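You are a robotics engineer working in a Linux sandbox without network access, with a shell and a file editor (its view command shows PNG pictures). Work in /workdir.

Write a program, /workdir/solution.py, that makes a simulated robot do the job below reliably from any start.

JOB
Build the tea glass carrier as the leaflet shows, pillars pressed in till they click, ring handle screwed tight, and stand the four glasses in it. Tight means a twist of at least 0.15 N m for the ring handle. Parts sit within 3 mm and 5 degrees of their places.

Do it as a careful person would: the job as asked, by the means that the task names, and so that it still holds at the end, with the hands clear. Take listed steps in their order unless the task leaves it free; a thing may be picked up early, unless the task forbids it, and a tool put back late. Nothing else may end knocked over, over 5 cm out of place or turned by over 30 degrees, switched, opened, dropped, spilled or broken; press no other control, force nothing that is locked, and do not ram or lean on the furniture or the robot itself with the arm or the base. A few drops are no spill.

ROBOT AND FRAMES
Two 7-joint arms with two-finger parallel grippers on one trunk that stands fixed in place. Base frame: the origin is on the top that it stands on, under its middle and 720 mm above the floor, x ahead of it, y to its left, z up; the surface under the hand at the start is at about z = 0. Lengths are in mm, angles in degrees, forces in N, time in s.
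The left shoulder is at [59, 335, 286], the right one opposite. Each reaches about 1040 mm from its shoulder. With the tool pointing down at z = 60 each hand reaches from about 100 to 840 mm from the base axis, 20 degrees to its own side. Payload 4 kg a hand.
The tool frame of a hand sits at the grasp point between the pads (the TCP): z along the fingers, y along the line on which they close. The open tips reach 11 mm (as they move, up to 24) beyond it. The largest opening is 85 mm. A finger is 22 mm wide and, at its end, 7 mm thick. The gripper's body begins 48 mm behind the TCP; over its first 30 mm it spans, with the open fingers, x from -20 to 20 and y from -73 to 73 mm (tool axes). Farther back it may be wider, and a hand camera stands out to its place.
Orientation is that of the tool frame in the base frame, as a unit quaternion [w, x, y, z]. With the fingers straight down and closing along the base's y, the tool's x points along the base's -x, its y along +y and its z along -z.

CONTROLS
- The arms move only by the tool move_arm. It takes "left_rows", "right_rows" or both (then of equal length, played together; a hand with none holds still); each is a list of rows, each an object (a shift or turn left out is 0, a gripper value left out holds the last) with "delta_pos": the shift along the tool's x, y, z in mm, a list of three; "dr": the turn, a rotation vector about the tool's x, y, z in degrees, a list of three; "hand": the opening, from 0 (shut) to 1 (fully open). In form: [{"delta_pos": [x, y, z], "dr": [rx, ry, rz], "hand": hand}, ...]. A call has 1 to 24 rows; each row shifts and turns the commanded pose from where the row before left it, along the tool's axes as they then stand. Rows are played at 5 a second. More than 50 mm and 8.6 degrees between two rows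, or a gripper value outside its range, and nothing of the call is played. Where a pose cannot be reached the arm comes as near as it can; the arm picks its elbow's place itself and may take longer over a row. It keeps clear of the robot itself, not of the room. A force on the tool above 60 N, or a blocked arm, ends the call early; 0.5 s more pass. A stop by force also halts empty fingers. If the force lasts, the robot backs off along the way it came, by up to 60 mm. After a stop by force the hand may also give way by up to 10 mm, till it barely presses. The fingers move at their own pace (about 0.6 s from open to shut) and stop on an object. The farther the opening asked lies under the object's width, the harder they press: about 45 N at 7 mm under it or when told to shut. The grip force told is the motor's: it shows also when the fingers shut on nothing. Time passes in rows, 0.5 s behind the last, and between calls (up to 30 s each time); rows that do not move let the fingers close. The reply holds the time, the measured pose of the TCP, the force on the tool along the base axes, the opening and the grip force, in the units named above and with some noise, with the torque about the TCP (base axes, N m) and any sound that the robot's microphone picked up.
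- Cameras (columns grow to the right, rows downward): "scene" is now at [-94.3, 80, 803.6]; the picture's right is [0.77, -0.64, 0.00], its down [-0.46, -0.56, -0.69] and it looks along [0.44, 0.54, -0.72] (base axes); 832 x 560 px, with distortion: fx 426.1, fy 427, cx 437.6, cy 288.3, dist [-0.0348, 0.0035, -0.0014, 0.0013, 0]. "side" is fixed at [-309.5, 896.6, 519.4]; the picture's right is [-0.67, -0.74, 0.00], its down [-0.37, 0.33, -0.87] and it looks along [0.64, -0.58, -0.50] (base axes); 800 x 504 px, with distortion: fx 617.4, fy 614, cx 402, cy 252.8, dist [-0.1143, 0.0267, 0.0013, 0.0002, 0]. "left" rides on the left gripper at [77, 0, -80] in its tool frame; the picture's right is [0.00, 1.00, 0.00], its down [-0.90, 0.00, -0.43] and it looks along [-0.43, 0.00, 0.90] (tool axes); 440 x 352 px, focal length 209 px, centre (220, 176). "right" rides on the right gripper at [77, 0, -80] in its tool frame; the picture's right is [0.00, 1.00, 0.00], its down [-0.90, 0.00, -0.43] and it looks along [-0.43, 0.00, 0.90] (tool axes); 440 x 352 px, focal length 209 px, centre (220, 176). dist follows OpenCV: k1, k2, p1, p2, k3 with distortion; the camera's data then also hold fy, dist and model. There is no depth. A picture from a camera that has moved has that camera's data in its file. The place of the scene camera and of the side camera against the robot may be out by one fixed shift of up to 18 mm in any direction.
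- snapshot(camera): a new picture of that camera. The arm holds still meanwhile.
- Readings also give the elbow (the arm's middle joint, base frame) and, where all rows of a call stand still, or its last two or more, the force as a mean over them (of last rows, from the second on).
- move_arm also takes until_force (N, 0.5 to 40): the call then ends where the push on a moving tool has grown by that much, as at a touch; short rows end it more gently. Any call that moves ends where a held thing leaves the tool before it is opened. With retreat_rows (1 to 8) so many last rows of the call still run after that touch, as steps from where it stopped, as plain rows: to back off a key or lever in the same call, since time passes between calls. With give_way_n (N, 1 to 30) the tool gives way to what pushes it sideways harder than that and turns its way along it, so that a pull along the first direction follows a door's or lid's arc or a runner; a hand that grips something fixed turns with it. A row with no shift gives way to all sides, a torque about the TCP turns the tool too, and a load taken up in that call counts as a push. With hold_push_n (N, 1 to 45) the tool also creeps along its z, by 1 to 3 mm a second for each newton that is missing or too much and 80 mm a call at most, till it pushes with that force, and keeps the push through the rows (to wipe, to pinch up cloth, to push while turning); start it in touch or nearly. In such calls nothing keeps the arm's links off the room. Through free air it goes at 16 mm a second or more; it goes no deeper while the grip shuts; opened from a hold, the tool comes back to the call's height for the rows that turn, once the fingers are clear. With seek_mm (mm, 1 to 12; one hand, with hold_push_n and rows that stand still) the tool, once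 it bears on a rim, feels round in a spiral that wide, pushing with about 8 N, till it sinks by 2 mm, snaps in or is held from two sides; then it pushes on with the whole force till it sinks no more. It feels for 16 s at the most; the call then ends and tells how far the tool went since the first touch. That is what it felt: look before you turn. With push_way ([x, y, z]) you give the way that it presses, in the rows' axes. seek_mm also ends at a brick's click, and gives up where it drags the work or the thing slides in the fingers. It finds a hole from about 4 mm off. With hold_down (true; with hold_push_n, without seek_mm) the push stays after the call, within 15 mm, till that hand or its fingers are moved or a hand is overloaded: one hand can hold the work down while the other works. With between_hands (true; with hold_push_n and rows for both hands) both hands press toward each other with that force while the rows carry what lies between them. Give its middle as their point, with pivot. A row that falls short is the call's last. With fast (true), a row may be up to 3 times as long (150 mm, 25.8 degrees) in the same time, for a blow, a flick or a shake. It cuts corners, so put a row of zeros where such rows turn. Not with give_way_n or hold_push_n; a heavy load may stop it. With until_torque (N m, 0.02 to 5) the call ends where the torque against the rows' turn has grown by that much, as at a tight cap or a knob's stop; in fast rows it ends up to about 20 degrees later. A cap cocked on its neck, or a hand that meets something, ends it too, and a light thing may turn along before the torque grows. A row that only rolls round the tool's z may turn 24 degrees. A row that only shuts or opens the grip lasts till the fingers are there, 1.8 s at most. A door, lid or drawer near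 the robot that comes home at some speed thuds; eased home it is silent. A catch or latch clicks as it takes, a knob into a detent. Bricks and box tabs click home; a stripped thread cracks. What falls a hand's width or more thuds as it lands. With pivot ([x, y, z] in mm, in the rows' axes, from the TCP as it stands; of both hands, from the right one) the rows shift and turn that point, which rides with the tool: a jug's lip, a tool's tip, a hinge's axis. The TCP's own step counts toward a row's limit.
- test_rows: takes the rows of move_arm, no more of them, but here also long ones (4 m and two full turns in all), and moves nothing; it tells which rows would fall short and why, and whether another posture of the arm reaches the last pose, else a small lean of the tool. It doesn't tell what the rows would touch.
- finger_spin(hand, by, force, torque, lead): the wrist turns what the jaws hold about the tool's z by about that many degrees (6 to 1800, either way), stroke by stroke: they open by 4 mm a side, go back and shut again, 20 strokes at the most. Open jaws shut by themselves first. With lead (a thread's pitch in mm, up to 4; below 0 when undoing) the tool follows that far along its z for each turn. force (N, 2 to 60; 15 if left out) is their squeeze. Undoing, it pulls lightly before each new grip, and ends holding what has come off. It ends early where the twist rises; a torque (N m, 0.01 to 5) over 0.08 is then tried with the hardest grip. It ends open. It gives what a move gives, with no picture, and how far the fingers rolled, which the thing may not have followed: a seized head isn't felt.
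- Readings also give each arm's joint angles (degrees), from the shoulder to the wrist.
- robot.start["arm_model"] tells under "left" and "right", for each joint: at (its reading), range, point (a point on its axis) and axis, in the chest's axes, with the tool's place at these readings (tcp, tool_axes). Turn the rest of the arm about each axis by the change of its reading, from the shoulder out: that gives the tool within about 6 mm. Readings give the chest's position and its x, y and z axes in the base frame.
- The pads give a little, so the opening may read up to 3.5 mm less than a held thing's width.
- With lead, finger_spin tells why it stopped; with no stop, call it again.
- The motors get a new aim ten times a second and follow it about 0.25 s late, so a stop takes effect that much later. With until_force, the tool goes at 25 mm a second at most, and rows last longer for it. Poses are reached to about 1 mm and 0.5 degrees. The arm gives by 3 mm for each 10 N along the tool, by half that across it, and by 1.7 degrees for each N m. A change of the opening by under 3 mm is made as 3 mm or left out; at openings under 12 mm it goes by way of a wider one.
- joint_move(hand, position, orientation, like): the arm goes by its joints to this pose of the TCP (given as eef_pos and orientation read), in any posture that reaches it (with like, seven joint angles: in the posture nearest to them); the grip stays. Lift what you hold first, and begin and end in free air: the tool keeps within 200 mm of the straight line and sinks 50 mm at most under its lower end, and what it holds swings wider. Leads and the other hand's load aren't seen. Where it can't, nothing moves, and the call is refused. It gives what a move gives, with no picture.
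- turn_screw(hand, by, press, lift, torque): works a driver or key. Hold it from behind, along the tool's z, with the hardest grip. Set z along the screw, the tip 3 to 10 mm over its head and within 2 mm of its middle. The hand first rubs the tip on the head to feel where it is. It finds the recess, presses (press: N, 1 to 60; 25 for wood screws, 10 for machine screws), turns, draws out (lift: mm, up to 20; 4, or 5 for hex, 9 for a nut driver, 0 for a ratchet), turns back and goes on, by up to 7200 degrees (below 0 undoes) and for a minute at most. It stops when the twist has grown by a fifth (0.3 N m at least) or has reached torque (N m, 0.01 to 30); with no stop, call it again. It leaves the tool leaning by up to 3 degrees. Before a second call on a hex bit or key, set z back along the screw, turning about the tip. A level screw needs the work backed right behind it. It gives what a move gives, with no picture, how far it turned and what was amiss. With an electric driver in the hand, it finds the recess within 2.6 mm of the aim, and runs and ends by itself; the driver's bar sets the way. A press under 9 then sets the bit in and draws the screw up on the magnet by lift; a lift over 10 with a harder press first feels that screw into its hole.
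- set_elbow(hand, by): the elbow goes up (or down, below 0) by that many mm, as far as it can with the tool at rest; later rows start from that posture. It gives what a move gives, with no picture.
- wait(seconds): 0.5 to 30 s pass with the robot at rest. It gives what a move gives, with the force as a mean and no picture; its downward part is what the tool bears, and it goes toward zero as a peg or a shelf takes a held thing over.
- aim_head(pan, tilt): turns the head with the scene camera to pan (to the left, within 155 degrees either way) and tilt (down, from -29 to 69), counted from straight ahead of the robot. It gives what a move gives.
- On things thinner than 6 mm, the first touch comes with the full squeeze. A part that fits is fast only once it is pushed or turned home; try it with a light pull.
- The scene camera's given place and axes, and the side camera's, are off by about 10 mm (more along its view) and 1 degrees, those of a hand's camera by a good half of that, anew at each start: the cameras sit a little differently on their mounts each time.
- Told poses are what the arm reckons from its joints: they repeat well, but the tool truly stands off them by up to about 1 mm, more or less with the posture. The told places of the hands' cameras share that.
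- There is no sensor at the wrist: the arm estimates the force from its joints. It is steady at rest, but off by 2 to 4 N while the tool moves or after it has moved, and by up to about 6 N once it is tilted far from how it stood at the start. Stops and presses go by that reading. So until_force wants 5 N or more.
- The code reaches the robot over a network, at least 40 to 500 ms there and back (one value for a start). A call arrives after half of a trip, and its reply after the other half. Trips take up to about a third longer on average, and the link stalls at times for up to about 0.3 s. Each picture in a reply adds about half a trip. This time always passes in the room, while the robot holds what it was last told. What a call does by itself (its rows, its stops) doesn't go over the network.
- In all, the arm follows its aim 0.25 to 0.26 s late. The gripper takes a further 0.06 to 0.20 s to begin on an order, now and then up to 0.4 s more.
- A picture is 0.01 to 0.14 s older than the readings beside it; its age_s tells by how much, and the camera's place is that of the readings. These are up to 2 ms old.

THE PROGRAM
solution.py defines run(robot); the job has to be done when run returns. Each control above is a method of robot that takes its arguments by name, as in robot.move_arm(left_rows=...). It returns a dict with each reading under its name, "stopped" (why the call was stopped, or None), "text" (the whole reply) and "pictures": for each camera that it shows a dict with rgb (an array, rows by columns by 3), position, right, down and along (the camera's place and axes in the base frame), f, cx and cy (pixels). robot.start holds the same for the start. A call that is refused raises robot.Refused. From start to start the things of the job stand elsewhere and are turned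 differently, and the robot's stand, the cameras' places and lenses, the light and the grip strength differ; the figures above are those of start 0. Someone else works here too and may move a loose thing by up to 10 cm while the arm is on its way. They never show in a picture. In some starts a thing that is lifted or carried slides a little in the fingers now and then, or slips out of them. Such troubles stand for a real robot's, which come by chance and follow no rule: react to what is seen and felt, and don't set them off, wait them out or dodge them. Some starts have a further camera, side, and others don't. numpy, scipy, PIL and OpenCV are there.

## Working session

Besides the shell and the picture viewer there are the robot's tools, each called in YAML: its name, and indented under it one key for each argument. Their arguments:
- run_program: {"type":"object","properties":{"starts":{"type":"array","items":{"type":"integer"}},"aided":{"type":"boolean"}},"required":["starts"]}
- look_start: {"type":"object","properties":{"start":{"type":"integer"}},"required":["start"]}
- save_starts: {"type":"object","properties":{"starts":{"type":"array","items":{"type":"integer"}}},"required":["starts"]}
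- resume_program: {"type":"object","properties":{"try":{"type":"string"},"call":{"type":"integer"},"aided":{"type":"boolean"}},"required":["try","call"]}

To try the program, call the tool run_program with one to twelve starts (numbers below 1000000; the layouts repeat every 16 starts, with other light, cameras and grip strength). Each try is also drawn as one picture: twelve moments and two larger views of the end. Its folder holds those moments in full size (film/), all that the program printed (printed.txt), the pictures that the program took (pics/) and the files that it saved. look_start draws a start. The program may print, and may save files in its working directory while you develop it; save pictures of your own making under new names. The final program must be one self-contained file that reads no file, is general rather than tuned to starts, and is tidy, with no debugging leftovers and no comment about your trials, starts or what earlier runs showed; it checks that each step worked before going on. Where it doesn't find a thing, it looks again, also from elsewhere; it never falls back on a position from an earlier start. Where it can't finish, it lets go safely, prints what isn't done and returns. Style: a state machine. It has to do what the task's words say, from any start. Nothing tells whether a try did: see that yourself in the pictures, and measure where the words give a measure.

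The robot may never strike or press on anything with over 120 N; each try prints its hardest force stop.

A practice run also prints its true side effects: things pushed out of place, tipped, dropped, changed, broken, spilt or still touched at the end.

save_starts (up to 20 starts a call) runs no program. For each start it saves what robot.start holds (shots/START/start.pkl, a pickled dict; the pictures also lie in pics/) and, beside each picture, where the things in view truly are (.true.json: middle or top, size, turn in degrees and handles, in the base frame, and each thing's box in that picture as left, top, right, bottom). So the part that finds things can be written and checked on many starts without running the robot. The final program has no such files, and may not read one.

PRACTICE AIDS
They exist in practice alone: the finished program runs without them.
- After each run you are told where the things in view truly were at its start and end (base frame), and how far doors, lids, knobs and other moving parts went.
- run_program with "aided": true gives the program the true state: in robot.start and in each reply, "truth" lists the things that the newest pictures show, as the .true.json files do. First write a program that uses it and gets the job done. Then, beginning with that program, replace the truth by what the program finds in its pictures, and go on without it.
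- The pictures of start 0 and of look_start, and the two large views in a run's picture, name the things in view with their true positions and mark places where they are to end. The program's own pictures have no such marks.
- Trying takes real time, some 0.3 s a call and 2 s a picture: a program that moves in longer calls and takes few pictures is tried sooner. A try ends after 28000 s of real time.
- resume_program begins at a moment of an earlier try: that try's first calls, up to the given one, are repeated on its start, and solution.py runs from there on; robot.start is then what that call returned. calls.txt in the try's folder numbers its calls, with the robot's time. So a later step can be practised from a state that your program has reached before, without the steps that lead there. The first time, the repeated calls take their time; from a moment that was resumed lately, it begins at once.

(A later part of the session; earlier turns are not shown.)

```bash
cd /workdir; cat src/60_hand.py; cat src/45_search.py
```

```text
# ---------------------------------------------------------------------------------------------
# Skills of the working hand
# ---------------------------------------------------------------------------------------------

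# How far above its seat a part first meets the carrier, and how far above it may rest once it is in.
ENTRY = {PILLAR: (PIN_LENGTH, 4.5), PLATE: (ROD_HEIGHT - PLATE_LEVEL + PLATE_THICKNESS, 2.5),
         SLEEVE: (ROD_HEIGHT - PLATE_LEVEL, 4.0), HANDLE: (ROD_HEIGHT - SLEEVE_LEVEL, 6.8), GLASS: (PLATE_LEVEL, 5.0)}
HOLD_DOWN = 22.0                    # the push, in N, that keeps the carrier from turning with the ring handle
TIGHT = 0.45                        # the twist, in N m, that has to be read; the reading may be 0.3 too high


class Hand:
    SIGHT = unit([-0.33, 0, 1])         # in the tool frame: toward the part of the picture above the fingers

    def __init__(self, arm, camera, scene):
        self.arm, self.camera, self.scene = arm, camera, scene
        self.held = None                # a thing with its pose in the tool frame
        self.grasp = None
        self.firm_hold = None           # that pose, as it was when the thing last moved in the fingers
        self.down_at_pick = None        # the way it hung then, in the tool frame
        self.variety = 0.0

    def space(self):
        return Space(self.arm, self.scene, self.variety)

    def holds(self):
        return bool(self.held) and self.arm.read("grip_force") > 8 and self.arm.opening > self.grasp.width - 8

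    def travel(self, goal, opening=None):
        """Goes up, over and down to the goal, as low as the things on the way allow."""
        arm, space = self.arm, self.space()
        if arm.flipped:
            arm.unwind(self.scene.board([20, 0, 400]))
        here, width = arm.aim, max(opening or 0, arm.opening)
        lowest = max(here.p[2], goal.p[2])
        for height in np.arange(lowest, max(lowest + 1, 340), 15):
            way = [here.at_height(height), goal.at_height(height)]
            over = [p for p in arm.path(way, 25, 12) if p.p[2] > height - 0.1]
            if max(map(arm.strain, over)) > 1.2 > arm.strain(upright := Pose(
                    over[len(over) // 2].p, tool_orientation(tool_angles(over[len(over) // 2].R)[2]))):
                way.insert(1, upright)
                over = [p for p in arm.path(way, 25, 12) if p.p[2] > height - 0.1]
            if all(space.room(p, width, self.held) > 18 for p in over):
                break
        if height > here.p[2] + 1:
            arm.move(way[0], step=30)
        arm.move(*way[1:], goal, step=30 if self.held else 45, opening=opening)
        arm.raise_elbow()

    def look(self):
        """A picture in which what the hand holds counts as hiding the scene."""
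        view = self.camera.look()
        return view, view.past([view.tool(self.held.points)] if self.held else [])

    def look_at(self, target, distance, count, taken=()):
        """Takes so many pictures of the target, each from a side that the others do not show."""
        views, space = [], self.space()
        for _ in range(count):
            options = []
            for yaw, side, lean in itertools.product(range(0, 360, 30), (-20, 0, 20), (-30, -15, 0, 15, 30, 45)):
                R = tool_orientation(yaw) @ rotation([side, lean, 0])
                sight = R @ self.SIGHT
                tool = Pose(target - distance * sight - R @ CAMERA_PLACE, R)
                novelty = min([angle_between(sight, target - v.pose.p) for v in [*taken, *views]] + [40])
                least = (40 - novelty) / 15 + max(0.0, angle_between(sight, -UP) - 22) / 10 + space.effort(tool)
                options.append((least, partial(space.cost, tool, MAX_OPENING), tool))
            for _ in range(4):
                _, tool = cheapest(options)
                if tool and self.arm.can_reach(tool):
                    with suppress(OutOfReach):
                        self.travel(tool, MAX_OPENING)
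                    views.append(self.camera.look())
                    break
                options = [option for option in options if option[2] is not tool]
        return views

    def refit(self, thing, views):
        """Measures a loose thing again in these pictures; the newest of them has to show it."""
        shape = thing.shape
        if not views:
            raise Setback(f"the {shape.name} cannot be looked at")
        guesses = [thing.pose] + [thing.pose * Pose(R=FINGERS_DOWN)] * (shape is PILLAR and not thing.upright)
        sighting = max((fit_pose(views, shape, guess, LEVEL if guess.tilt < 1 else LOOSE, (7, 4, 3, 2, 2))
                        for guess in guesses), key=lambda s: s.support)
        score = agreement_at(views[-1:], shape, sighting.pose)
        print('refit', thing.shape.name, sighting.pose.p, 'd', sighting.pose.p - thing.pose.p, 'tilt %.1f sup %.2f n %d score %.2f' % (sighting.pose.tilt, sighting.support, sighting.seen, score))  # DEV
        if score < 0.7 * shape.least_score:
            raise Setback(f"the {shape.name} is not where it was")
        points = sighting.pose(shape.skin)
        thing.pose = sighting.pose.raised(max(0.0, self.scene.floor(points).min() - points[:, 2].min()))

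    def pick(self, thing, grasp, views):
        """Comes down on the thing, keeping it in sight, grips it and lifts it."""
        arm, self.grasp = self.arm, grasp

        def hover(height):
            return grasp.tool(thing, self.scene).at_height(thing.points[:, 2].max() + height)

        self.travel(hover(70), MAX_OPENING)
        views = views + [self.camera.look()]
        self.refit(thing, views)
        arm.move(hover(45), hover(27), opening=grasp.opening, step=15)
        self.refit(thing, views + [self.camera.look()])
        arm.settle(hover(27))
        tool = grasp.tool(thing, self.scene)
        if arm.move(tool, step=5, until_force=9):
            raise Setback(f"the fingers met something on their way to the {thing.shape.name}")
        arm.settle(tool)
        width = arm.grip(grasp.width - (8 if thing.shape is GLASS else 12))
        print('gripped', width, arm.read('grip_force'), arm.read('wrist_force'), arm.pose.p - tool.p)  # DEV
        if not -4.5 < width - grasp.width < 3 or arm.read("grip_force") < 10:
            raise Setback(f"the fingers did not close on the {thing.shape.name}")
        self.scene.loose.remove(thing)
        hold = arm.pose.inverse() * thing.pose
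        if thing.shape is not PLATE and abs(hold.axis[1]) < 0.7:
            hold = hold.nudged(np.r_[0, 0, 0, swing(hold.axis, hold.axis * [1, 0, 1])])
        self.held = Thing(thing.shape, hold.shifted([0, -hold(grasp.station)[1], 0]))
        self.firm_hold, self.down_at_pick = self.held.pose, -UP @ tool.R
        arm.move(tool.raised(14), step=5)

    def refit_held(self, view):
        """Measures how the held thing sits in the fingers, and returns how far that is from what was thought.

        One picture tells little about depth, so the simplest account that fits is taken: the thing has
        not moved, or it has slid straight down or up, or swung between the pads, or moved in any way.
        """
        held, before, pads = self.held, self.held.points, Pose(10 * UP)

        def fit(handicap, spread, reaches, down=0 * UP, start=0.0):
            def hold(x):
                return (pads.nudged(x[:6]) * pads.inverse() * self.firm_hold).shifted((start + x[6]) * down)

            x, support, _ = fit_outlines([view], held.shape, lambda x, _: view.tool * hold(x), (*spread, 2), reaches)
            return agreement_at([view], held.shape, view.tool * hold(x)) + 0.2 * support - handicap, hold(x)

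        near, far, downs = (3, 2, 2), (12, 8, 5, 3, 2, 2), (self.down_at_pick, -UP @ view.tool.R)
        firm = fit(0.0, (0.3, 0.2, 0.2, 0.2, 0.3, 0.2), near)
        slid = [fit(0.08 + abs(start) / 300, (0.3, 0.2, 0.3, 0.2, 1, 0.2), near, down, start)
                for down in downs[:1 + (angle_between(*downs) > 15)] for start in range(-8, 17, 4)]
        swung = fit(0.12, (0.3, 0.2, 0.3, 0.2, 5, 0.2), far)
        moved = fit(0.35, (3, 0.3, 4, 0.3, 4, 0.3), far)
        best = max(firm, *slid, swung, moved, key=lambda rated: rated[0])
        print('held', held.shape.name, best[1].p, 'firm %.2f slid %.2f swung %.2f moved %.2f' % (firm[0], max(s[0] for s in slid), swung[0], moved[0]), self.arm.opening)  # DEV
        held.pose = best[1]
        if best is not firm:
            self.firm_hold = held.pose
        return np.linalg.norm(held.points - before, axis=1).max()

    def let_go(self, opening=None):
        self.arm.release(opening or self.grasp.release)
        self.held = None

    def withdraw(self):
        """Lifts the open hand straight out from among the things."""
        self.arm.rise(self.arm.aim.p[2] + 20, step=10)
        self.arm.rise(self.arm.aim.p[2] + 55, step=20)

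    def lower(self, tool, force=7):
        """Goes down to this pose or to the first touch, and returns how far short of it the hand is."""
        self.arm.move(tool.raised(-2.5), step=4, until_force=force)
        print('lower', self.arm.pose.p - tool.p, self.arm.read('wrist_force'), self.arm.reply['stopped'], self.arm.reply['text'].split('heard')[1:])  # DEV
        return self.arm.pose.p[2] - tool.p[2]

    def ease_in(self, tool, slack):
        """Lowers to this pose, with a light push wherever the part catches; returns whether it got there."""
        arm, clicks = self.arm, self.arm.clicks
        while (short := self.lower(tool)) > slack and arm.clicks == clicks:
            arm.push(11, [{}] * 4)
            print('eased', arm.pose.p - tool.p, arm.clicks - clicks)  # DEV
            before, short = short, arm.pose.p[2] - tool.p[2]
            if short < slack or short > before - 2:
                break
        return short < slack or arm.clicks > clicks

    def set_down(self, pose):
        """Puts the held thing down at this pose."""
        shape = self.held.shape
        self.travel(tool_for(pose, self.held.pose).raised(22))
        for _ in range(3):
            moved = self.refit_held(self.camera.look())
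            self.arm.move(tool_for(pose, self.held.pose).raised(16))
            if moved < 2:
                break
        if self.lower(tool_for(pose, self.held.pose).raised(-3)) > 12:
            raise Setback(f"the {shape.name} met something on its way down")
        self.let_go()
        self.withdraw()

    def insert(self, seat):
        """Lines the held part up over its seat, by sight, and lowers it in."""
        shape, arm, scene = self.held.shape, self.arm, self.scene
        entry, slack = ENTRY[shape]

        def tool(height):
            return tool_for(scene.base * seat, self.held.pose).raised(height)

        self.travel(tool(entry + (20 if shape is GLASS else 45)))
        views = []
        for _ in range(5):
            view, beyond = self.look()
            views.append(beyond)
            moved = self.refit_held(view)
            if not scene.refit_base(views):
                raise Setback("the carrier is not where it was")
            if self.space().room(tool(0), self.grasp.release) < 1:
                raise Setback(f"the {shape.name} has slid too far in the fingers")
            arm.move(tool(entry + 8), step=12)
            if len(views) > 1 and moved < 1.2:
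                break
        for aside in np.outer((0, 2.5, -2.5), unit(tool(0).R[:, 0] * [1, 1, 0])):
            arm.settle(tool(entry + 4).shifted(aside), 0.3)
            if self.ease_in(tool(0).shifted(aside), slack):
                if shape is GLASS:      # its hole leaves it some play, so it is set down a second time, finely
                    arm.settle(tool(0).at_height(arm.pose.p[2] + 4), 0.3)
                    self.lower(tool(0))
                return
            arm.move(arm.aim.at_height(max(arm.aim.p[2], tool(entry + 4).p[2]) + 6), step=6)
        raise Setback(f"the {shape.name} does not go in")

    def press(self, depths, since):
        """Pushes down in stages until there has been a click since the given count; returns whether so."""
        arm = self.arm
        for depth in depths:
            if arm.clicks == since:
                arm.move(arm.aim.raised(-depth), step=1.5, until_force=32)
                print('press', arm.pose.p, arm.read('wrist_force'), arm.reply['stopped'], arm.reply['text'].split('heard')[1:])  # DEV
        return arm.clicks > since

    def twist(self, angle, push):
        """Turns what the fingers hold to the right while pushing down; returns whether it has come tight."""
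        arm, count = self.arm, int(np.ceil(angle / 10))
        reply = arm.push(push, [{}] * 3 + [{"dr": [0, 0, angle / count]}] * count, until_torque=TIGHT)
        print('twist', arm.pose.p, arm.read('wrist_force'), arm.read('moment'), arm.opening, round(arm.roll(arm.pose)), (reply['stopped'] or '')[:50])  # DEV
        if not reply["stopped"] and arm.read("moment")[2] < 0.7 * TIGHT:
            return False
        arm.push(push, [{}, {}, {"dr": [0, 0, 7]}, {}, {}])
        print('proof', arm.pose.p, arm.read('wrist_force'), arm.read('moment'), arm.opening, round(arm.roll(arm.pose)))  # DEV
        return arm.read("moment")[2] > TIGHT


def nearest_views(views, point, count=5):
    showing = [v for v in views if v.sees(point + 30 * SIDES).mean() > 0.4]
    return sorted(showing, key=lambda v: norm(v.pose.p - point))[:count]


def shows_colour(views, shape, points):
    """For each point, the share of the views in which the shape's colour shows near it."""
    grown = np.ones((15, 15), np.uint8)
    shown = sum(v.sample(cv2.dilate(v.mask(shape.measure) * v.free(), grown), points) for v in views)
    return shown / (sum(v.sample(v.free(), points) for v in views) + 0.5)


def rim_shows(views, pose):
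    """The share of a glass's rim that shows as a thin dark line, which the edge of an empty hole does not."""
    shown = seen = 0
    for view in views:
        pixels = view.project(pose(GLASS.radius * circle(36) + GLASS.half * UP))
        normals = unit(np.roll(pixels, 1, 0) - np.roll(pixels, -1, 0))[:, ::-1] * [1, -1]
        profile = sample(view.measure("clear"), pixels[:, None] + np.linspace(-4, 4, 17)[:, None] * normals[:, None])
        depth = (np.minimum(profile[:, :-10], profile[:, 10:]) - profile[:, 5:-5]).max(1)
        free = sample(view.free(), pixels) > 0.99
        shown, seen = shown + (free & (depth > 6)).sum(), seen + free.sum()
    return shown / (seen + 4)


def best_guesses(views, shape, rests, places):
    """Tries the resting poses at all these places; yields (score, pose) for the best of each patch."""
    patches = np.floor((places - places.min(0)) / 90).astype(int) @ [1, 100, 0]
    for patch in np.unique(patches):
        here = places[patches == patch]
        middle = here.mean(0)
        near = nearest_views(views, middle + 25 * UP)
        for rest in rests if len(near) > 1 else ():
            scores = agreement(near, shape, rest.shifted(middle), here - middle, 1.6)
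            for _ in range(4 if shape is PILLAR else 2):
                best = here[scores.argmax()]
                yield scores.max(), rest.shifted(best)
                scores[np.linalg.norm(here - best, axis=1) < 2 * shape.radius] = -1


# ---------------------------------------------------------------------------------------------
# What is known of the scene
# ---------------------------------------------------------------------------------------------

class Thing:
    def __init__(self, shape, pose, score=1.0):
        self.shape, self.pose, self.score = shape, pose, score
        self.moves = 0              # how often the hand has set it down

    @property
    def points(self):
        return self.pose(self.shape.skin)

    @property
    def upright(self):
        return self.pose.tilt < 12 or self.shape is PLATE

    @property
    def frame(self):
        """The axes against which grasps are given; a fallen thing's top lies toward their x."""
        if self.upright:
            return self.pose.R
        if self.shape is HANDLE:
            across = self.pose.R[:, 1] * np.sign(self.pose.R[:, 1] @ np.cross(UP, self.pose.axis))
            return np.c_[unit(np.cross(across, UP)), across, unit(np.cross(np.cross(across, UP), across))]
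        return spin(heading(self.pose.axis))


class Scene:
    def __init__(self, board, leaflet, base):
        self.board, self.leaflet, self.base = board, leaflet, base
        self.loose = []
        self.mounted = []           # things with their poses in the base's frame

    @property
    def plate(self):
        """The plate, once it is on the carrier."""
        return next((t for t in self.mounted if t.shape is PLATE), None)

    def things(self):
        return (self.loose + [Thing(BASE, self.base)] +
                [Thing(t.shape, self.base * t.pose) for t in self.mounted])

    def floor(self, points):
        """The height of the board or the table under these points."""
        return BOARD_HEIGHT * within(self.board.inverse()(points), BOARD_HALF)

    def level(self, points):
        """The height of whatever a thing would rest on at these points."""
        local, z = self.board.inverse()(points), self.floor(points)
        for middle, half, height in [RACK] + RAILS:
            z = np.where(within(local - [*middle, 0], half), BOARD_HEIGHT + height, z)
        z = z - PIN_LENGTH * (np.linalg.norm(abs(local[..., :2] - RACK[0]) - RACK_HOLE_OFFSET, axis=-1) < 8)
        for thing in self.things():
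            if thing.shape in (BASE, PLATE):
                local = thing.pose.inverse()(points)
                solid = Plate.pattern(local)[0] if thing.shape is PLATE else within(local, SQUARE)
                z = np.where(solid, np.maximum(z, round(thing.pose.p[2])), z)
        return z

    def before_leaflet(self, points):
        """How far these points are in front of the leaflet's face."""
        x, y, z = np.moveaxis(self.board.inverse()(points), -1, 0)
        lean = np.radians(LEAFLET_LEAN)
        front = (self.leaflet - x) * np.cos(lean) + (z + BOARD_HEIGHT) * np.sin(lean)
        return np.maximum(front, abs(y) - LEAFLET_HALF_WIDTH)

    def obstacles(self, without=None):
        leaflet = Pose([self.leaflet, 0, -BOARD_HEIGHT], rotation([0, LEAFLET_LEAN - 90, 0]))
        ledges = np.vstack([rectangle_edge(BOARD_HALF, 70)[:, 0]] +
                           [block_points(*block, 8) for block in [RACK] + RAILS])
        fixed = [ledges - 1.5 * UP,         # the fingertips may skim over these
                 leaflet(rectangle_points((LEAFLET_LENGTH / 2, LEAFLET_HALF_WIDTH), 11) + [LEAFLET_LENGTH / 2, 0, 0])]
        fixed += [block_points(*block, 17) - BOARD_HEIGHT * UP for block in TEA_THINGS]
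        return np.vstack([self.board(np.vstack(fixed))] + [t.points for t in self.things() if t is not without])

    def seats(self, shape, step=15):
        """The free places of this part, as poses in the base's frame."""
        places = {PILLAR: SOCKET_OFFSET * SIDES + (PILLAR.half - PIN_LENGTH) * UP, PLATE: [PLATE_LEVEL * UP],
                  SLEEVE: [(PLATE_LEVEL + SLEEVE.half) * UP], HANDLE: [(SLEEVE_LEVEL + HANDLE.half) * UP],
                  GLASS: SEAT_OFFSET * CORNERS + GLASS.half * UP}[shape]
        taken = [t.pose.p for t in self.mounted if t.shape is shape]
        return [Pose(p, spin(yaw)) for p in places if all(norm(p - q) > 20 for q in taken)
                for yaw in range(0, 360, max(step, 90) if shape is PLATE else step)]

    def missing(self, shape):
        """How many things of this shape are not accounted for."""
        return STEPS.count(shape) - sum(t.shape is shape for t in self.loose + self.mounted)

    def neighbour(self, thing):
        """The nearest loose thing of another kind that crowds this one and has not been moved yet, or None."""
        gaps = {t: cdist(t.points, thing.points).min() for t in self.loose
                if t.shape not in (thing.shape, PLATE) and not t.moves}
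        return min((t for t in gaps if gaps[t] < 60), key=gaps.get, default=None)

    def sight(self, views, mark, reaches):
        """Fits the base or the plate, given in the base's frame, past the parts that stand above it."""
        above = [self.base(t.points) for t in self.mounted
                 if t.shape is GLASS or t.shape is not PLATE and t.pose.p[2] > mark.pose.p[2]]
        return fit_pose([v.past(above) for v in views], mark.shape, self.base * mark.pose, LEVEL, reaches)

    def refit_base(self, views):
        """Measures the carrier's place again, by the plate where that is on; returns whether it is there."""
        marks = [Thing(BASE, Pose())] + [Thing(PLATE, Pose(PLATE_LEVEL * UP))] * (not self.seats(PILLAR))
        for mark in [self.plate] if self.plate else marks:
            sighting = self.sight(views, mark, (6, 3, 2))
            print('base', sighting.pose.p, '%.2f sup %.2f n %d' % (sighting.pose.yaw, sighting.support, sighting.seen))  # DEV
            if sighting.support > 0.45:
                self.base = sighting.pose * mark.pose.inverse()
                return True
        return False

    def refit_plate(self, views):
        """Measures where the plate has come to lie within its play on the pillars."""
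        base = self.sight(views, Thing(COVERED_BASE, Pose()), (3, 2, 2))
        plate = base.pose.inverse() * self.base * self.plate.pose
        print('plate play', plate.p, plate.yaw, base.support, base.seen)  # DEV
        if base.support > 0.7 and base.seen > 30 and norm(plate.p[:2]) < 1.8:
            self.base, self.plate.pose = base.pose, plate

    def locate_base(self, view):
        """Finds the carrier, also where it has been moved; returns whether it did."""
        if self.refit_base([view]):
            return True
        known = self.base
        shape, level = (PLATE, PLATE_LEVEL) if self.plate else (BASE, 0)
        for floor in (BOARD_HEIGHT, 0):
            _, top = spot(view, shape, floor + BASE_HEIGHT + level)
            self.base = Pose(top.p - level * UP, spin(known.yaw + wrapped(4 * (top.yaw - known.yaw)) / 4))
            if self.refit_base([view]):
                return True
        self.base = known
        return False

    def seated(self, views, shape, seats, within_mm=3.0):
        """The part, in the base's frame, if the pictures show it in one of these seats."""
        near = nearest_views(views, self.base(seats[0].p))
        if not near:
            return None
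        seat = max(seats, key=lambda seat: agreement_at(near, shape, self.base * seat))
        pose = self.base * seat
        seen = fit_pose(near, shape, pose, (1, 1, within_mm / 2, 1.5, 1.5, 6)).pose
        print('seated?', shape.name, len(near), seen.p - pose.p, 'tilt %.1f score %.2f' % (seen.tilt, agreement_at(near, shape, seen)))  # DEV
        shows = rim_shows(near, seen) > 0.33 if shape is GLASS else agreement_at(near, shape, seen) > 0.2
        if shape is GLASS: print('rim %.2f' % rim_shows(near, seen))  # DEV
        if shows and norm(seen.p - pose.p) < within_mm and seen.tilt < 5:
            return Thing(shape, Pose(seat.p, spin(seen.yaw - self.base.yaw)))
        return None

    def review(self, views):
        """Strikes off the glasses that the pictures no longer show in the carrier."""
        self.mounted = [t for t in self.mounted if t.shape is not GLASS or self.seated(views, GLASS, [t.pose])]

    def mimics_glass(self, thing):
        """Whether what was taken for a loose glass is one of the tea things, or a hole in the plate."""
        local = self.board.inverse()(thing.points)
        plates = [t.pose.inverse()(thing.pose.p) for t in self.things() if t.shape is PLATE]
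        return (any(within(local - [*middle, 0], half).mean() > 0.3 for middle, half, _ in TEA_THINGS) or
                thing.upright and any(within(place, SQUARE) for place in plates))

    def fits_in(self, thing):
        """Whether a thing could really rest like this."""
        shape, points = thing.shape, thing.points
        on_its_pin = shape is PILLAR and thing.upright
        above = points[:, 2] - self.level(thing.pose.p if on_its_pin else points)
        if np.percentile(above, 8) < -4 or above.min() > 5:
            return False
        if 15 < thing.pose.tilt < 65 and cdist(points[points[:, 2] > thing.pose.p[2]], self.obstacles()).min() > 12:
            return False
        others = self.things()
        if shape is GLASS and self.mimics_glass(thing):
            return False
        if on_its_pin and cdist([thing.pose.p[:2]], self.base(SOCKET_OFFSET * SIDES)[:, :2]).min() < 6:
            return False
        return (self.before_leaflet(points).min() > -7 and
                sum(shape.contains(thing.pose.inverse()(t.points), 2.5).sum() for t in others) < 12 and
                not any(t.shape is shape and norm(t.pose.p - thing.pose.p) < 1.6 * shape.radius for t in others))

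    def find_plate(self, views):
        """Adds the plate to the loose things, however it lies."""
        best = Sighting(None, 0.4, 0)
        most_teal = sorted(views, key=lambda v: -v.mask("teal").sum())
        for view, z in itertools.product(most_teal[:4:3] + views[:1], (22, 70)):
            guess = spot(view, PLATE, z)[1]
            if len(near := nearest_views(views, guess.p, 8)) > 1 and self.before_leaflet(guess.p) > 30:
                sighting = fit_pose(near, PLATE, guess, (10, 10, 15, 10, 10, 6), (14, 10, 6, 4, 3, 2))
                best = max(best, sighting, key=lambda s: s.support)
        if best.pose:
            flat = Pose(best.pose.p, spin(best.pose.yaw))
            flat = flat.at_height(self.level(flat(PLATE.skin)).max() + PLATE_THICKNESS)
            print('plate', best.pose.p, '%.1f %.2f' % (best.pose.tilt, best.support), flat.p)  # DEV
            lies_flat = best.pose.tilt < 1.5 and norm(flat.p - best.pose.p) < 2
            self.loose.append(Thing(PLATE, flat if lies_flat else best.pose))

    def search(self, views):
        """Looks in the pictures for all that is not accounted for, first for what shows clearly."""
        if self.missing(PLATE):
            self.find_plate(views)
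        for sure, shape in itertools.product((True, False), (PILLAR, SLEEVE, HANDLE, GLASS)):
            if self.missing(shape):
                self.find(views, shape, SURE_SCORE if sure else shape.least_score)

    def past_lookalikes(self, views, shape):
        """The views, with the known things of this shape's colour blanked out."""
        known = [t.points for t in self.things() if t.shape.measure == shape.measure != "clear"]
        return [v.past(known) for v in views] if known else views

    def find(self, views, shape, least):
        """Adds the missing things of this shape to the loose ones, as far as the pictures bear them out."""
        grid = level_grid(self.board.p, 340, 3.5 if shape is GLASS else 2.5, 0).reshape(-1, 3)
        grid = grid[(self.before_leaflet(grid) > -5) & within(self.board.inverse()(grid), np.add(BOARD_HALF, 130))]
        levels = self.level(grid + np.vstack([0 * UP, shape.half / 2 * SIDES])[:, None])
        candidates = []
        for tilts in shape.tilts:
            guesses, rest = [], self.past_lookalikes(views, shape)
            for level in np.unique(levels):
                places = grid[(levels == level).any(0)] + level * UP
                if shape is not GLASS:
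                    middles = places + shape.half * UP * (0.4 if tilts[0] else 1)
                    places = places[shows_colour(rest, shape, middles) > 0.4]
                if len(places):
                    guesses += best_guesses(rest, shape, shape.rests(tilts), places)
            candidates += self.fit_guesses(rest, shape, guesses)
            bar = least if tilts is shape.tilts[-1] else SURE_SCORE
            for thing in sorted(candidates, key=lambda t: -t.score):
                if self.missing(shape) and thing.score > bar and self.fits_in(thing):
                    near = self.past_lookalikes(nearest_views(views, thing.pose.p), shape)
                    if agreement_at(near, shape, thing.pose) > shape.least_score:
                        self.loose.append(thing)
            if not self.missing(shape):
                break

    def fit_guesses(self, views, shape, guesses):
        """The things that the best of these guesses give when they are fitted to the pictures."""
        tried, fitted = [], []
        for score, pose in sorted(guesses, key=lambda guess: -guess[0]):
            if score < 0.45 * shape.least_score or len(tried) == 10 * self.missing(shape) + 10:
                break
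            if sum(norm(pose.p - p) < 1.5 * shape.radius for p in tried) < 4 and self.before_leaflet(pose.p) > 0:
                tried.append(pose.p)
                near = nearest_views(views, pose.p)
                if len(near) > 1:
                    sighting = fit_pose(near, shape, pose, LEVEL if pose.tilt < 1 else LOOSE)
                    fitted.append(Thing(shape, sighting.pose, agreement_at(near, shape, sighting.pose)))
        return fitted
```

```bash
cd /workdir; cat src/35_shapes.py src/40_square.py; cat o35.py; cat o33.py
```

```text
# ---------------------------------------------------------------------------------------------
# Shapes. An outline is an array of (point, direction along the edge, direction outward), in the
# shape's own frame and for an eye in that frame; the shape's measure falls going outward.
# ---------------------------------------------------------------------------------------------

INWARD = np.array([[1], [1], [-1]])


def round_edge(centre, radius, count):
    radial = circle(count)
    return np.stack([centre + radius * radial, np.cross(UP, radial), radial], axis=1)


def straight_edge(start, end, outward, count):
    points = np.linspace(start, end, 2 * count + 1)[1::2]
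    return np.stack(np.broadcast_arrays(points, unit(end - start), outward), axis=1)


def rectangle_edge(half, count):
    corners = CORNERS * [*half, 0]
    return np.vstack([straight_edge(corners[k - 1], corners[k], SIDES[k], count) for k in range(4)])


def rectangle_points(half, spacing):
    x, y = np.meshgrid(*(np.linspace(-h, h, int(2 * h / spacing) + 2) for h in half))
    return np.c_[x.ravel(), y.ravel(), np.zeros(x.size)]


def block_points(middle, half, height, spacing):
    """Points on the top and the sides of a block that stands on the level 0."""
    top = rectangle_points(half, spacing)
    rim = top[~within(top, np.subtract(half, 1))]
    return np.vstack([top] + [rim - drop * UP for drop in np.arange(spacing, height, spacing)]) + [*middle, height]


def within(points, half):
    return (abs(points[..., :2]) < half).all(-1)


def in_discs(points, radius):
    return np.linalg.norm(abs(points[..., :2]) - SEAT_OFFSET, axis=-1) < radius


class Board:
    """Like the base and the plate, it has its origin in the middle of its top."""
    name, measure, size = "board", "light", 235

    @staticmethod
    def pattern(points):
        """Where it shows its colour and where it does not."""
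        inside = within(points, BOARD_HALF)
        return inside & ~within(points, np.subtract(BOARD_HALF, 15)), ~inside & within(points, np.add(BOARD_HALF, 15))

    @staticmethod
    def outline(eye):
        return rectangle_edge(BOARD_HALF, 30)


class Base:
    name, measure, size = "base", "light", 84
    skin = np.vstack([rectangle_points((SQUARE, SQUARE), 9)] +
                     [ROD_RADIUS * SIDES + z * UP for z in np.linspace(0, ROD_HEIGHT, 20)])

    @staticmethod
    def pattern(points):
        cork = in_discs(points, CORK_RADIUS)
        return cork, within(points, SQUARE) & ~cork

    @staticmethod
    def outline(eye):
        corks = [round_edge(SEAT_OFFSET * c, CORK_RADIUS, 28) for c in CORNERS]
        sockets = [round_edge(SOCKET_OFFSET * s, SOCKET_RADIUS, 10) * INWARD for s in SIDES]
        return np.vstack(corks + sockets)


class CoveredBase(Base):
    """The base as it shows through the holes of the plate."""

    @staticmethod
    def outline(eye):
        edges = Base.outline(eye)
        passes = [edges[:, 0] + (eye - edges[:, 0]) * z / eye[2] for z in (PLATE_LEVEL - PLATE_THICKNESS, PLATE_LEVEL)]
        return edges[np.all([in_discs(p, BIG_HOLE_RADIUS - 3) | ~within(p, SQUARE + 3) for p in passes], axis=0)]


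class Plate:
    name, measure, size, radius, least_score = "plate", "teal", 84, SQUARE, 0.33
    skin = np.vstack([[p for p in rectangle_points((SQUARE, SQUARE), 9) if not in_discs(p, BIG_HOLE_RADIUS)],
                      rectangle_edge((SQUARE, SQUARE), 10)[:, 0] - PLATE_THICKNESS * UP])

    @staticmethod
    def pattern(points):
        body = within(points, SQUARE) & ~in_discs(points, BIG_HOLE_RADIUS)
        return body, ~body & within(points, SQUARE + 9)

    @staticmethod
    def outline(eye):
        edges = np.vstack([round_edge(SEAT_OFFSET * c, BIG_HOLE_RADIUS, 28) * INWARD for c in CORNERS] +
                          [rectangle_edge((SQUARE, SQUARE), 12)])
        wall_shows = ((eye - edges[:, 0]) * edges[:, 2]).sum(1) > 0
        edges[wall_shows, 0, 2] -= PLATE_THICKNESS
        return edges


class Turned:
    """A part made of cones (low z, low radius, high z, high radius), with its origin at mid-length."""

    def __init__(self, name, measure, cones, tilts):
        self.name, self.measure, self.cones = name, measure, cones
        self.tilts = tilts          # at rest, the likeliest group first
        self.least_score = 0.33 if measure == "clear" else 0.2
        self.half = -cones[0][0]
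        self.radius = max(max(r0, r1) for _, r0, _, r1 in cones)

    def pieces(self, eye):
        for z0, r0, z1, r1 in self.cones:
            slope, bearing = (r1 - r0) / (z1 - z0), heading(eye)
            limit = (r0 + slope * (eye[2] - z0)) / max(norm(eye[:2]), 1e-6)
            for z, r, end_shows in ((z0, r0, eye[2] < z0), (z1, r1, eye[2] > z1)):
                edge = round_edge(z * UP, r, int(10 + r))
                side_shows = edge[:, 2] @ spin(bearing)[:, 0] > limit
                edge[:, 2] += (z - (z0 + z1) / 2) / (z1 - z0) * UP * side_shows[:, None]
                yield edge if self.measure == "clear" and z == z1 else edge[side_shows != end_shows]
            for sign in (-1, 1) if abs(limit) < 1 else ():
                out = spin(bearing + sign * np.degrees(np.arccos(limit)))[:, 0]
                length = (z1 - z0) * np.sqrt(1 - unit(eye)[2] ** 2)
                yield straight_edge(r0 * out + z0 * UP, r1 * out + z1 * UP, out, int(length / 5 + 1))

    def contains(self, points, margin=0.4):
        r, z = np.hypot(points[..., 0], points[..., 1]), points[..., 2]
        return np.any([(abs(2 * z - z0 - z1) < z1 - z0 - margin) & (r < np.interp(z, (z0, z1), (r0, r1)) - margin)
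                       for z0, r0, z1, r1 in self.cones], axis=0)

    def outline(self, eye):
        edges = np.vstack(list(self.pieces(eye)))
        if self.measure == "clear":
            return edges
        rays = edges[:, :1] + np.linspace(-60, 60, 49)[:, None] * unit(edges[:, :1] - eye)
        return edges[~self.contains(rays).any(1)]

    @cached_property
    def skin(self):
        """Points that cover the surface."""
        return np.vstack([r * circle(int(6 + r / 2)) + z * UP for z0, r0, z1, r1 in self.cones
                          for z, r in np.linspace((z0, r0), (z1, r1), int((z1 - z0) / 9 + 2))])

    def resting(self, tilt, bearing):
        """Its pose when it rests on the origin, with its top tilted toward the bearing."""
        pose = Pose(R=spin(bearing) @ rotation([0, tilt, 0]))
        return pose.raised(-pose(self.skin)[:, 2].min())

    def rests(self, tilts):
        return [self.resting(tilt, bearing) for tilt in tilts
                for bearing in range(0, 360 if tilt else 180 if self is HANDLE else 1, 15)]


class Handle(Turned):
    """The hub with the ring on top of it, in its yz plane."""

    RING_Z, RING_RADIUS, WIRE_RADIUS = 6.5, 19.0, 3.3

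    def wire(self, count):
        radial = circle(count)[:, [2, 0, 1]]
        return self.RING_Z * UP + self.RING_RADIUS * radial, np.cross([1, 0, 0], radial)

    def pieces(self, eye):
        yield from super().pieces(eye)
        middle, along = self.wire(28)
        across = unit(np.cross(along, middle - eye))
        for out in (across, -across):
            yield np.stack([middle + self.WIRE_RADIUS * out, along, out], axis=1)

    def contains(self, points, margin=0.4):
        off_ring = np.hypot(points[..., 1], points[..., 2] - self.RING_Z) - self.RING_RADIUS
        return super().contains(points, margin) | (np.hypot(off_ring, points[..., 0]) < self.WIRE_RADIUS - margin)

    @cached_property
    def skin(self):
        middle, _ = self.wire(16)
        return np.vstack([Turned.skin.func(self)] + [middle + [x, 0, 0] for x in (-3.5, 3.5)] +
                         [middle + self.WIRE_RADIUS * unit(middle - self.RING_Z * UP)])


BOARD, BASE, COVERED_BASE, PLATE = Board(), Base(), CoveredBase(), Plate()
PILLAR = Turned("pillar", "brass", [(-28.5, 3, -26.5, 4.3), (-26.5, 4.3, -19, 4.3), (-19, 7, 22, 7),
                                    (22, 3, 26.5, 3), (26.5, 3, 28.5, 1.3)], [(0,), (90, 68, 112)])
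SLEEVE = Turned("sleeve", "red", [(-25, 9, -23, 11), (-23, 11, 23, 11), (23, 11, 25, 9)], [(90, 0)])
HANDLE = Handle("ring handle", "brass", [(-30, 12.5, -14.7, 12.5)], [(103, 91, 0)])
GLASS = Turned("glass", "clear", [(-42.5, 20, 42.5, 27)], [(0,), (85, 45)])
STEPS = [PILLAR] * 4 + [PLATE, SLEEVE, HANDLE] + [GLASS] * 4


# ---------------------------------------------------------------------------------------------
# Matching shapes to pictures
# ---------------------------------------------------------------------------------------------

Trace = namedtuple("Trace", "points pixels normals expected")
Sighting = namedtuple("Sighting", "pose support seen")
SURE_SCORE = 0.43           # of agreement(); under its least_score a shape is taken not to be there


def seen_outline(view, shape, pose):
    """A shape's outline points, with their pixels and outward unit normals in the picture."""
    edges = shape.outline(pose.inverse()(view.pose.p))
    pixels, along, outward = (view.project(pose(edges[:, 0] + 0.2 * d)) for d in (0, edges[:, 1], edges[:, 2]))
    normals = unit(along - pixels)[:, ::-1] * [1, -1]
    return edges[:, 0], pixels, normals * np.where((normals * (outward - pixels)).sum(1) < 0, -1, 1)[:, None]


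def doubled(normals):
    return np.c_[normals[:, 0] ** 2 - normals[:, 1] ** 2, 2 * normals[:, 0] * normals[:, 1]]


def agreement(views, shape, pose, shifts, blur):
    """For each shift of the pose: how well the edges in the pictures run along the shape's outline."""
    total, seen, expected = 0.0, 0.0, 0
    for view in views:
        points, _, normals = seen_outline(view, shape, pose)
        grain = view.sample(view.grain(shape.measure, blur), pose(points) + shifts[:, None])
        total = total + np.einsum("snk,nk->s", grain[..., :2], doubled(normals))
        seen, expected = seen + grain[..., 2].sum(1), expected + len(points)
    return total / (seen + 0.2 * expected)


def agreement_at(views, shape, pose):
    return float(agreement(views, shape, pose, np.zeros((1, 3)), 1.0)[0])


def trace_outline(view, shape, pose, reach):
    """Looks for a shape's outline up to reach pixels to either side of where it is expected."""
    points, pixels, normals = seen_outline(view, shape, pose)
    offsets = np.arange(-reach - 1, reach + 1.01, 0.5)
    across = pixels[:, None] + offsets[:, None] * normals[:, None]
    if shape.measure == "clear":
        strength = np.einsum("nok,nk->no", sample(view.grain("clear", 1.0), across)[..., :2], doubled(normals))
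        strength, floor = strength * (1 - 0.3 * (offsets / reach) ** 2), 0.25
    else:
        profile = sample(view.measure(shape.measure), across)
        strength, offsets, floor = profile[:, :-3] - profile[:, 3:], offsets[:-3] + 0.75, 4.0
    best = np.clip(strength.argmax(1), 1, strength.shape[1] - 2)
    before, peak, after = (strength[np.arange(len(best)), best + k] for k in (-1, 0, 1))
    shift = offsets[best] + 0.25 * (after - before) / np.maximum(2 * peak - before - after, 1e-6)
    seen = sample(view.free(), pixels) > 0.99
    found = seen & (peak >= np.maximum(before, after)) & (peak > floor)
    return Trace(points[found], (pixels + shift[:, None] * normals)[found], normals[found], int(seen.sum()))


def fit_outlines(views, shape, place, spread, reaches):
    """Fits the parameters x of the shape's pose place(x, view), from 0 and with about this spread.

    Also returns the share of the visible outline points that were found in place, and their number.
    """
    spread = np.asarray(spread, float)
    x = np.zeros(len(spread))
    for reach in reaches:
        traces = [trace_outline(v, shape, place(x, v), reach) for v in views]

        def misses(x):
            return np.concatenate([((v.project(place(x, v)(t.points)) - t.pixels) * t.normals).sum(1)
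                                   for v, t in zip(views, traces)])

        now = misses(x)
        slopes = np.array([(misses(x + 0.01 * step) - now) / 0.01 for step in np.diag(spread)]).T
        change = np.zeros(len(x))
        for _ in range(6):
            weights = 1 / (1 + ((now + slopes @ change) / max(0.4, reach / 5)) ** 2)
            change = -np.linalg.solve(slopes.T * weights @ slopes + np.eye(len(x)),
                                      slopes.T * weights @ now + x / spread)
        x = x + change * spread
    seen = sum(t.expected for t in traces)
    return x, float((abs(misses(x)) < 1.0).sum() / max(seen, 1)), seen


LEVEL = (6, 6, 0.05, 0.05, 0.05, 4)         # spreads of a part that is known to rest flat at its height
LOOSE = (6, 6, 3, 6, 6, 6)


def fit_pose(views, shape, pose, spread, reaches=(5, 3, 2, 2)):
    x, support, seen = fit_outlines(views, shape, lambda x, view: pose.nudged(x), spread, reaches)
    return Sighting(pose.nudged(x), support, seen)


def calibrate(camera, views, base):
    """Finds the camera's mount from several views of the base, and returns the base's sighting."""
    start = camera.correction

    def place(x, view):
        camera.correction = start.nudged(x[6:])
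        return base.nudged(x[:6])

    spread = (8, 8, 0.1, 0.01, 0.01, 3, 6, 6, 6, 0.8, 0.8, 0.8)
    x, support, seen = fit_outlines(views, BASE, place, spread, (12, 12, 8, 4, 2, 2))
    return Sighting(place(x, None), support, seen)


def spot(view, shape, z):
    """The best match of the board, the base or the plate with its top on the level z: (score, pose)."""
    cell = 5.0 if shape is BOARD else 3.0
    grid = level_grid(view.on_level(view.centre, z), 450, cell, z)
    free, teal = view.sample(view.free(), grid), view.sample(view.mask("teal"), grid)
    light, warm = view.measure("light"), -view.measure("teal")
    image = view.sample({BOARD: np.clip(warm / 20 - 0.5, 0, 1), BASE: light / (light.mean() + 1),
                         PLATE: view.mask("teal")}[shape], grid)
    patch = level_grid((0, 0), cell * round(1.3 * shape.size / cell), cell, 0)

    def mean(values, mask):
        return cv2.filter2D(values * free, -1, mask.astype(np.float32) / mask.sum(), borderType=cv2.BORDER_CONSTANT)

    best = (0.0, Pose())
    for yaw in np.arange(-45, 45, 2.5 if shape is BOARD else 5):
        masks = shape.pattern(patch @ spin(yaw))
        shown = [np.maximum(mean(1, m), 0.01) for m in masks]
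        high, low = (mean(image, m) / s for m, s in zip(masks, shown))
        scatter = sum(mean(image ** 2, m) / s for m, s in zip(masks, shown)) - high ** 2 - low ** 2
        score = (high - low) / np.sqrt(abs(scatter) + (high - low) ** 2 + 0.02) * np.sqrt(np.minimum(*shown))
        if shape is BASE:
            score *= mean(teal, masks[1]) < 0.1
        at = np.unravel_index(score.argmax(), score.shape)
        if score[at] > best[0]:
            best = (float(score[at]), Pose(grid[at], spin(yaw)))
    return best


def leaflet_foot(view, board):
    """How far behind the board's middle the leaflet's white lower edge meets the table."""
    steps = np.arange(BOARD_HALF[0] + 15, BOARD_HALF[0] + 130)
    x, y = np.meshgrid(steps, np.linspace(-190, 190, 40), indexing="ij")
    white = np.median(view.sample(view.rgb.min(2), board(np.dstack([x, y, 0 * x - BOARD_HEIGHT]))), axis=1)
    rise = white[4:] - white[:-4]
    return float(steps[np.argmax(rise > 0.7 * rise.max()) + 2])


from vw import *
import lib,re
from o34 import frame
def go(r):
    F=sorted(glob.glob(r+'/view*.pkl'));T=view(F[-1]).truth;C=frame(T)
    G=[np.array(t['centre'],float) for t in T if t['name']=='tea glass' and abs(t['centre'][2]-72)<3]
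    m=re.search(r'plate play \[(.*?)\] (\S+)',open(r+'/log.txt').read());pl=Pose([float(x) for x in m.group(1).split()],spin(float(m.group(2))))
    sc=Scene(None,None,C);sc.mounted=[Thing(PLATE,pl),Thing(SLEEVE,Pose(73*UP)),Thing(HANDLE,Pose(128*UP))]+[Thing(GLASS,Pose(40*c+42.5*UP)) for c in CORNERS]
    V=[view(f) for f in F[-4:]];E=[]
    for g in G:
        k=np.argmin(np.linalg.norm(C(40*CORNERS+42.5*UP)-g,axis=1));seat=Pose(40*CORNERS[k]+42.5*UP);row=[(C.inverse()(g)-seat.p)[:2]]
        for v in (V,V[:2],V[2:],V[:1]):
            sc.refit_base(v)
            row.append((sc.base.inverse()(fit_pose(v,GLASS,sc.base*seat,LEVEL,(3,2,2)).pose.p)-seat.p)[:2])
        E.append(np.array(row).ravel())
    return E
if __name__=='__main__':
    from multiprocessing import Pool
    E=np.array(sum(Pool(2).map(go,sorted(r for a in sys.argv[1:] for r in glob.glob('runs/'+a+'*'))),[]))
    for e in E:
        if max(norm(e[:2]),norm(e[2:4]))>1.6: print(e)
    print('sd',E.std(0));print('resid',(E[:,2:]-np.tile(E[:,:2],4)).std(0),'pair diff',(E[:,4:6]-E[:,6:8]).std(0))
    print(np.sort(np.hypot(E[:,2],E[:,3])))
import pickle,glob,sys,re,numpy as np
from lib import *
np.set_printoptions(precision=1,suppress=True,linewidth=200)
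rows=[]
for r in sorted(r for a in sys.argv[1:] for r in glob.glob('runs/'+a+'*')):
    D=[pickle.load(open(f,'rb')) for f in sorted(glob.glob(r+'/view*.pkl'))]
    for d in D: d.pop('pic')
    L=open(r+'/log.txt',errors='ignore').read().split('\n')
    C=None
    for d in D[::-1][:5]:
        T=d['truth'] or []
        P=np.array([t['centre'][:2] for t in T if t['name']=='brass pillar' and abs(t['centre'][2]-49)<2],float)
        M=[t['centre'][:2] for t in T if t['name'] in('carrier base','ring handle','red sleeve')]
        G=[t['centre'][:2] for t in T if t['name']=='tea glass' and abs(t['centre'][2]-72)<3]
        if len(P)==4 and len(G)==4:
            c=np.vstack([P,M]).mean(0);a=np.angle((((P-c)@[1,1j])**4).mean())/4;C=Pose([*c,0],spin(np.degrees(a)));break
    if not C: continue
    seats=C(40*CORNERS)[:,:2];G=np.array(G,float)
    for i,d in enumerate(D[:-1]):
        if d['held'] and d['held'][0]=='glass' and not D[i+1]['held']:
            tool=Pose(*d['tool']);bel=tool*Pose(*d['held'][1:])
            s=seats[np.argmin(np.linalg.norm(seats-bel.p[:2],axis=1))]
            if norm(s-bel.p[:2])>8: continue
            near=lambda T,p:min((t for t in T if t['name']=='tea glass'),key=lambda t:norm(np.array(t['centre'][:2])-p))
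            th=near(d['truth'],s);after=near(D[i+1]['truth'],s);fin=G[np.argmin(np.linalg.norm(G-s,axis=1))]
            if abs(after['centre'][2]-72)>2: continue
            X=np.array([unit(tool.R[:2,0]),unit(tool.R[:2,1])])
            lean=np.degrees(np.arcsin(tool.R[2,0]))
            row=np.r_[X@(fin-s),X@(bel.p[:2]-s),X@(np.array(th['centre'][:2])-bel.p[:2]),X@(np.array(after['centre'][:2])-th['centre'][:2]),X@(fin-after['centre'][:2]),lean,th.get('tilt'),bel.tilt]
            rows.append(row)
            if norm(row[:2])>2.1: print(r[5:],i,row)
R=np.array(rows);print(len(R),'total, believed-seat, true-believed(held), after-held, later, lean, tilt');print('mean',R.mean(0));print('sd  ',R.std(0))
for l in (-30,-20,-10,0,10,20,30):
    m=abs(R[:,10]-l)<5
    if m.any(): print(l,m.sum(),R[m].mean(0),R[m,:2].std(0))
print(np.corrcoef(R[:,[0,2,4,6,8]].T)[0].round(2).tolist(),np.corrcoef(R[:,[1,3,5,7,9]].T)[0].round(2).tolist())
```

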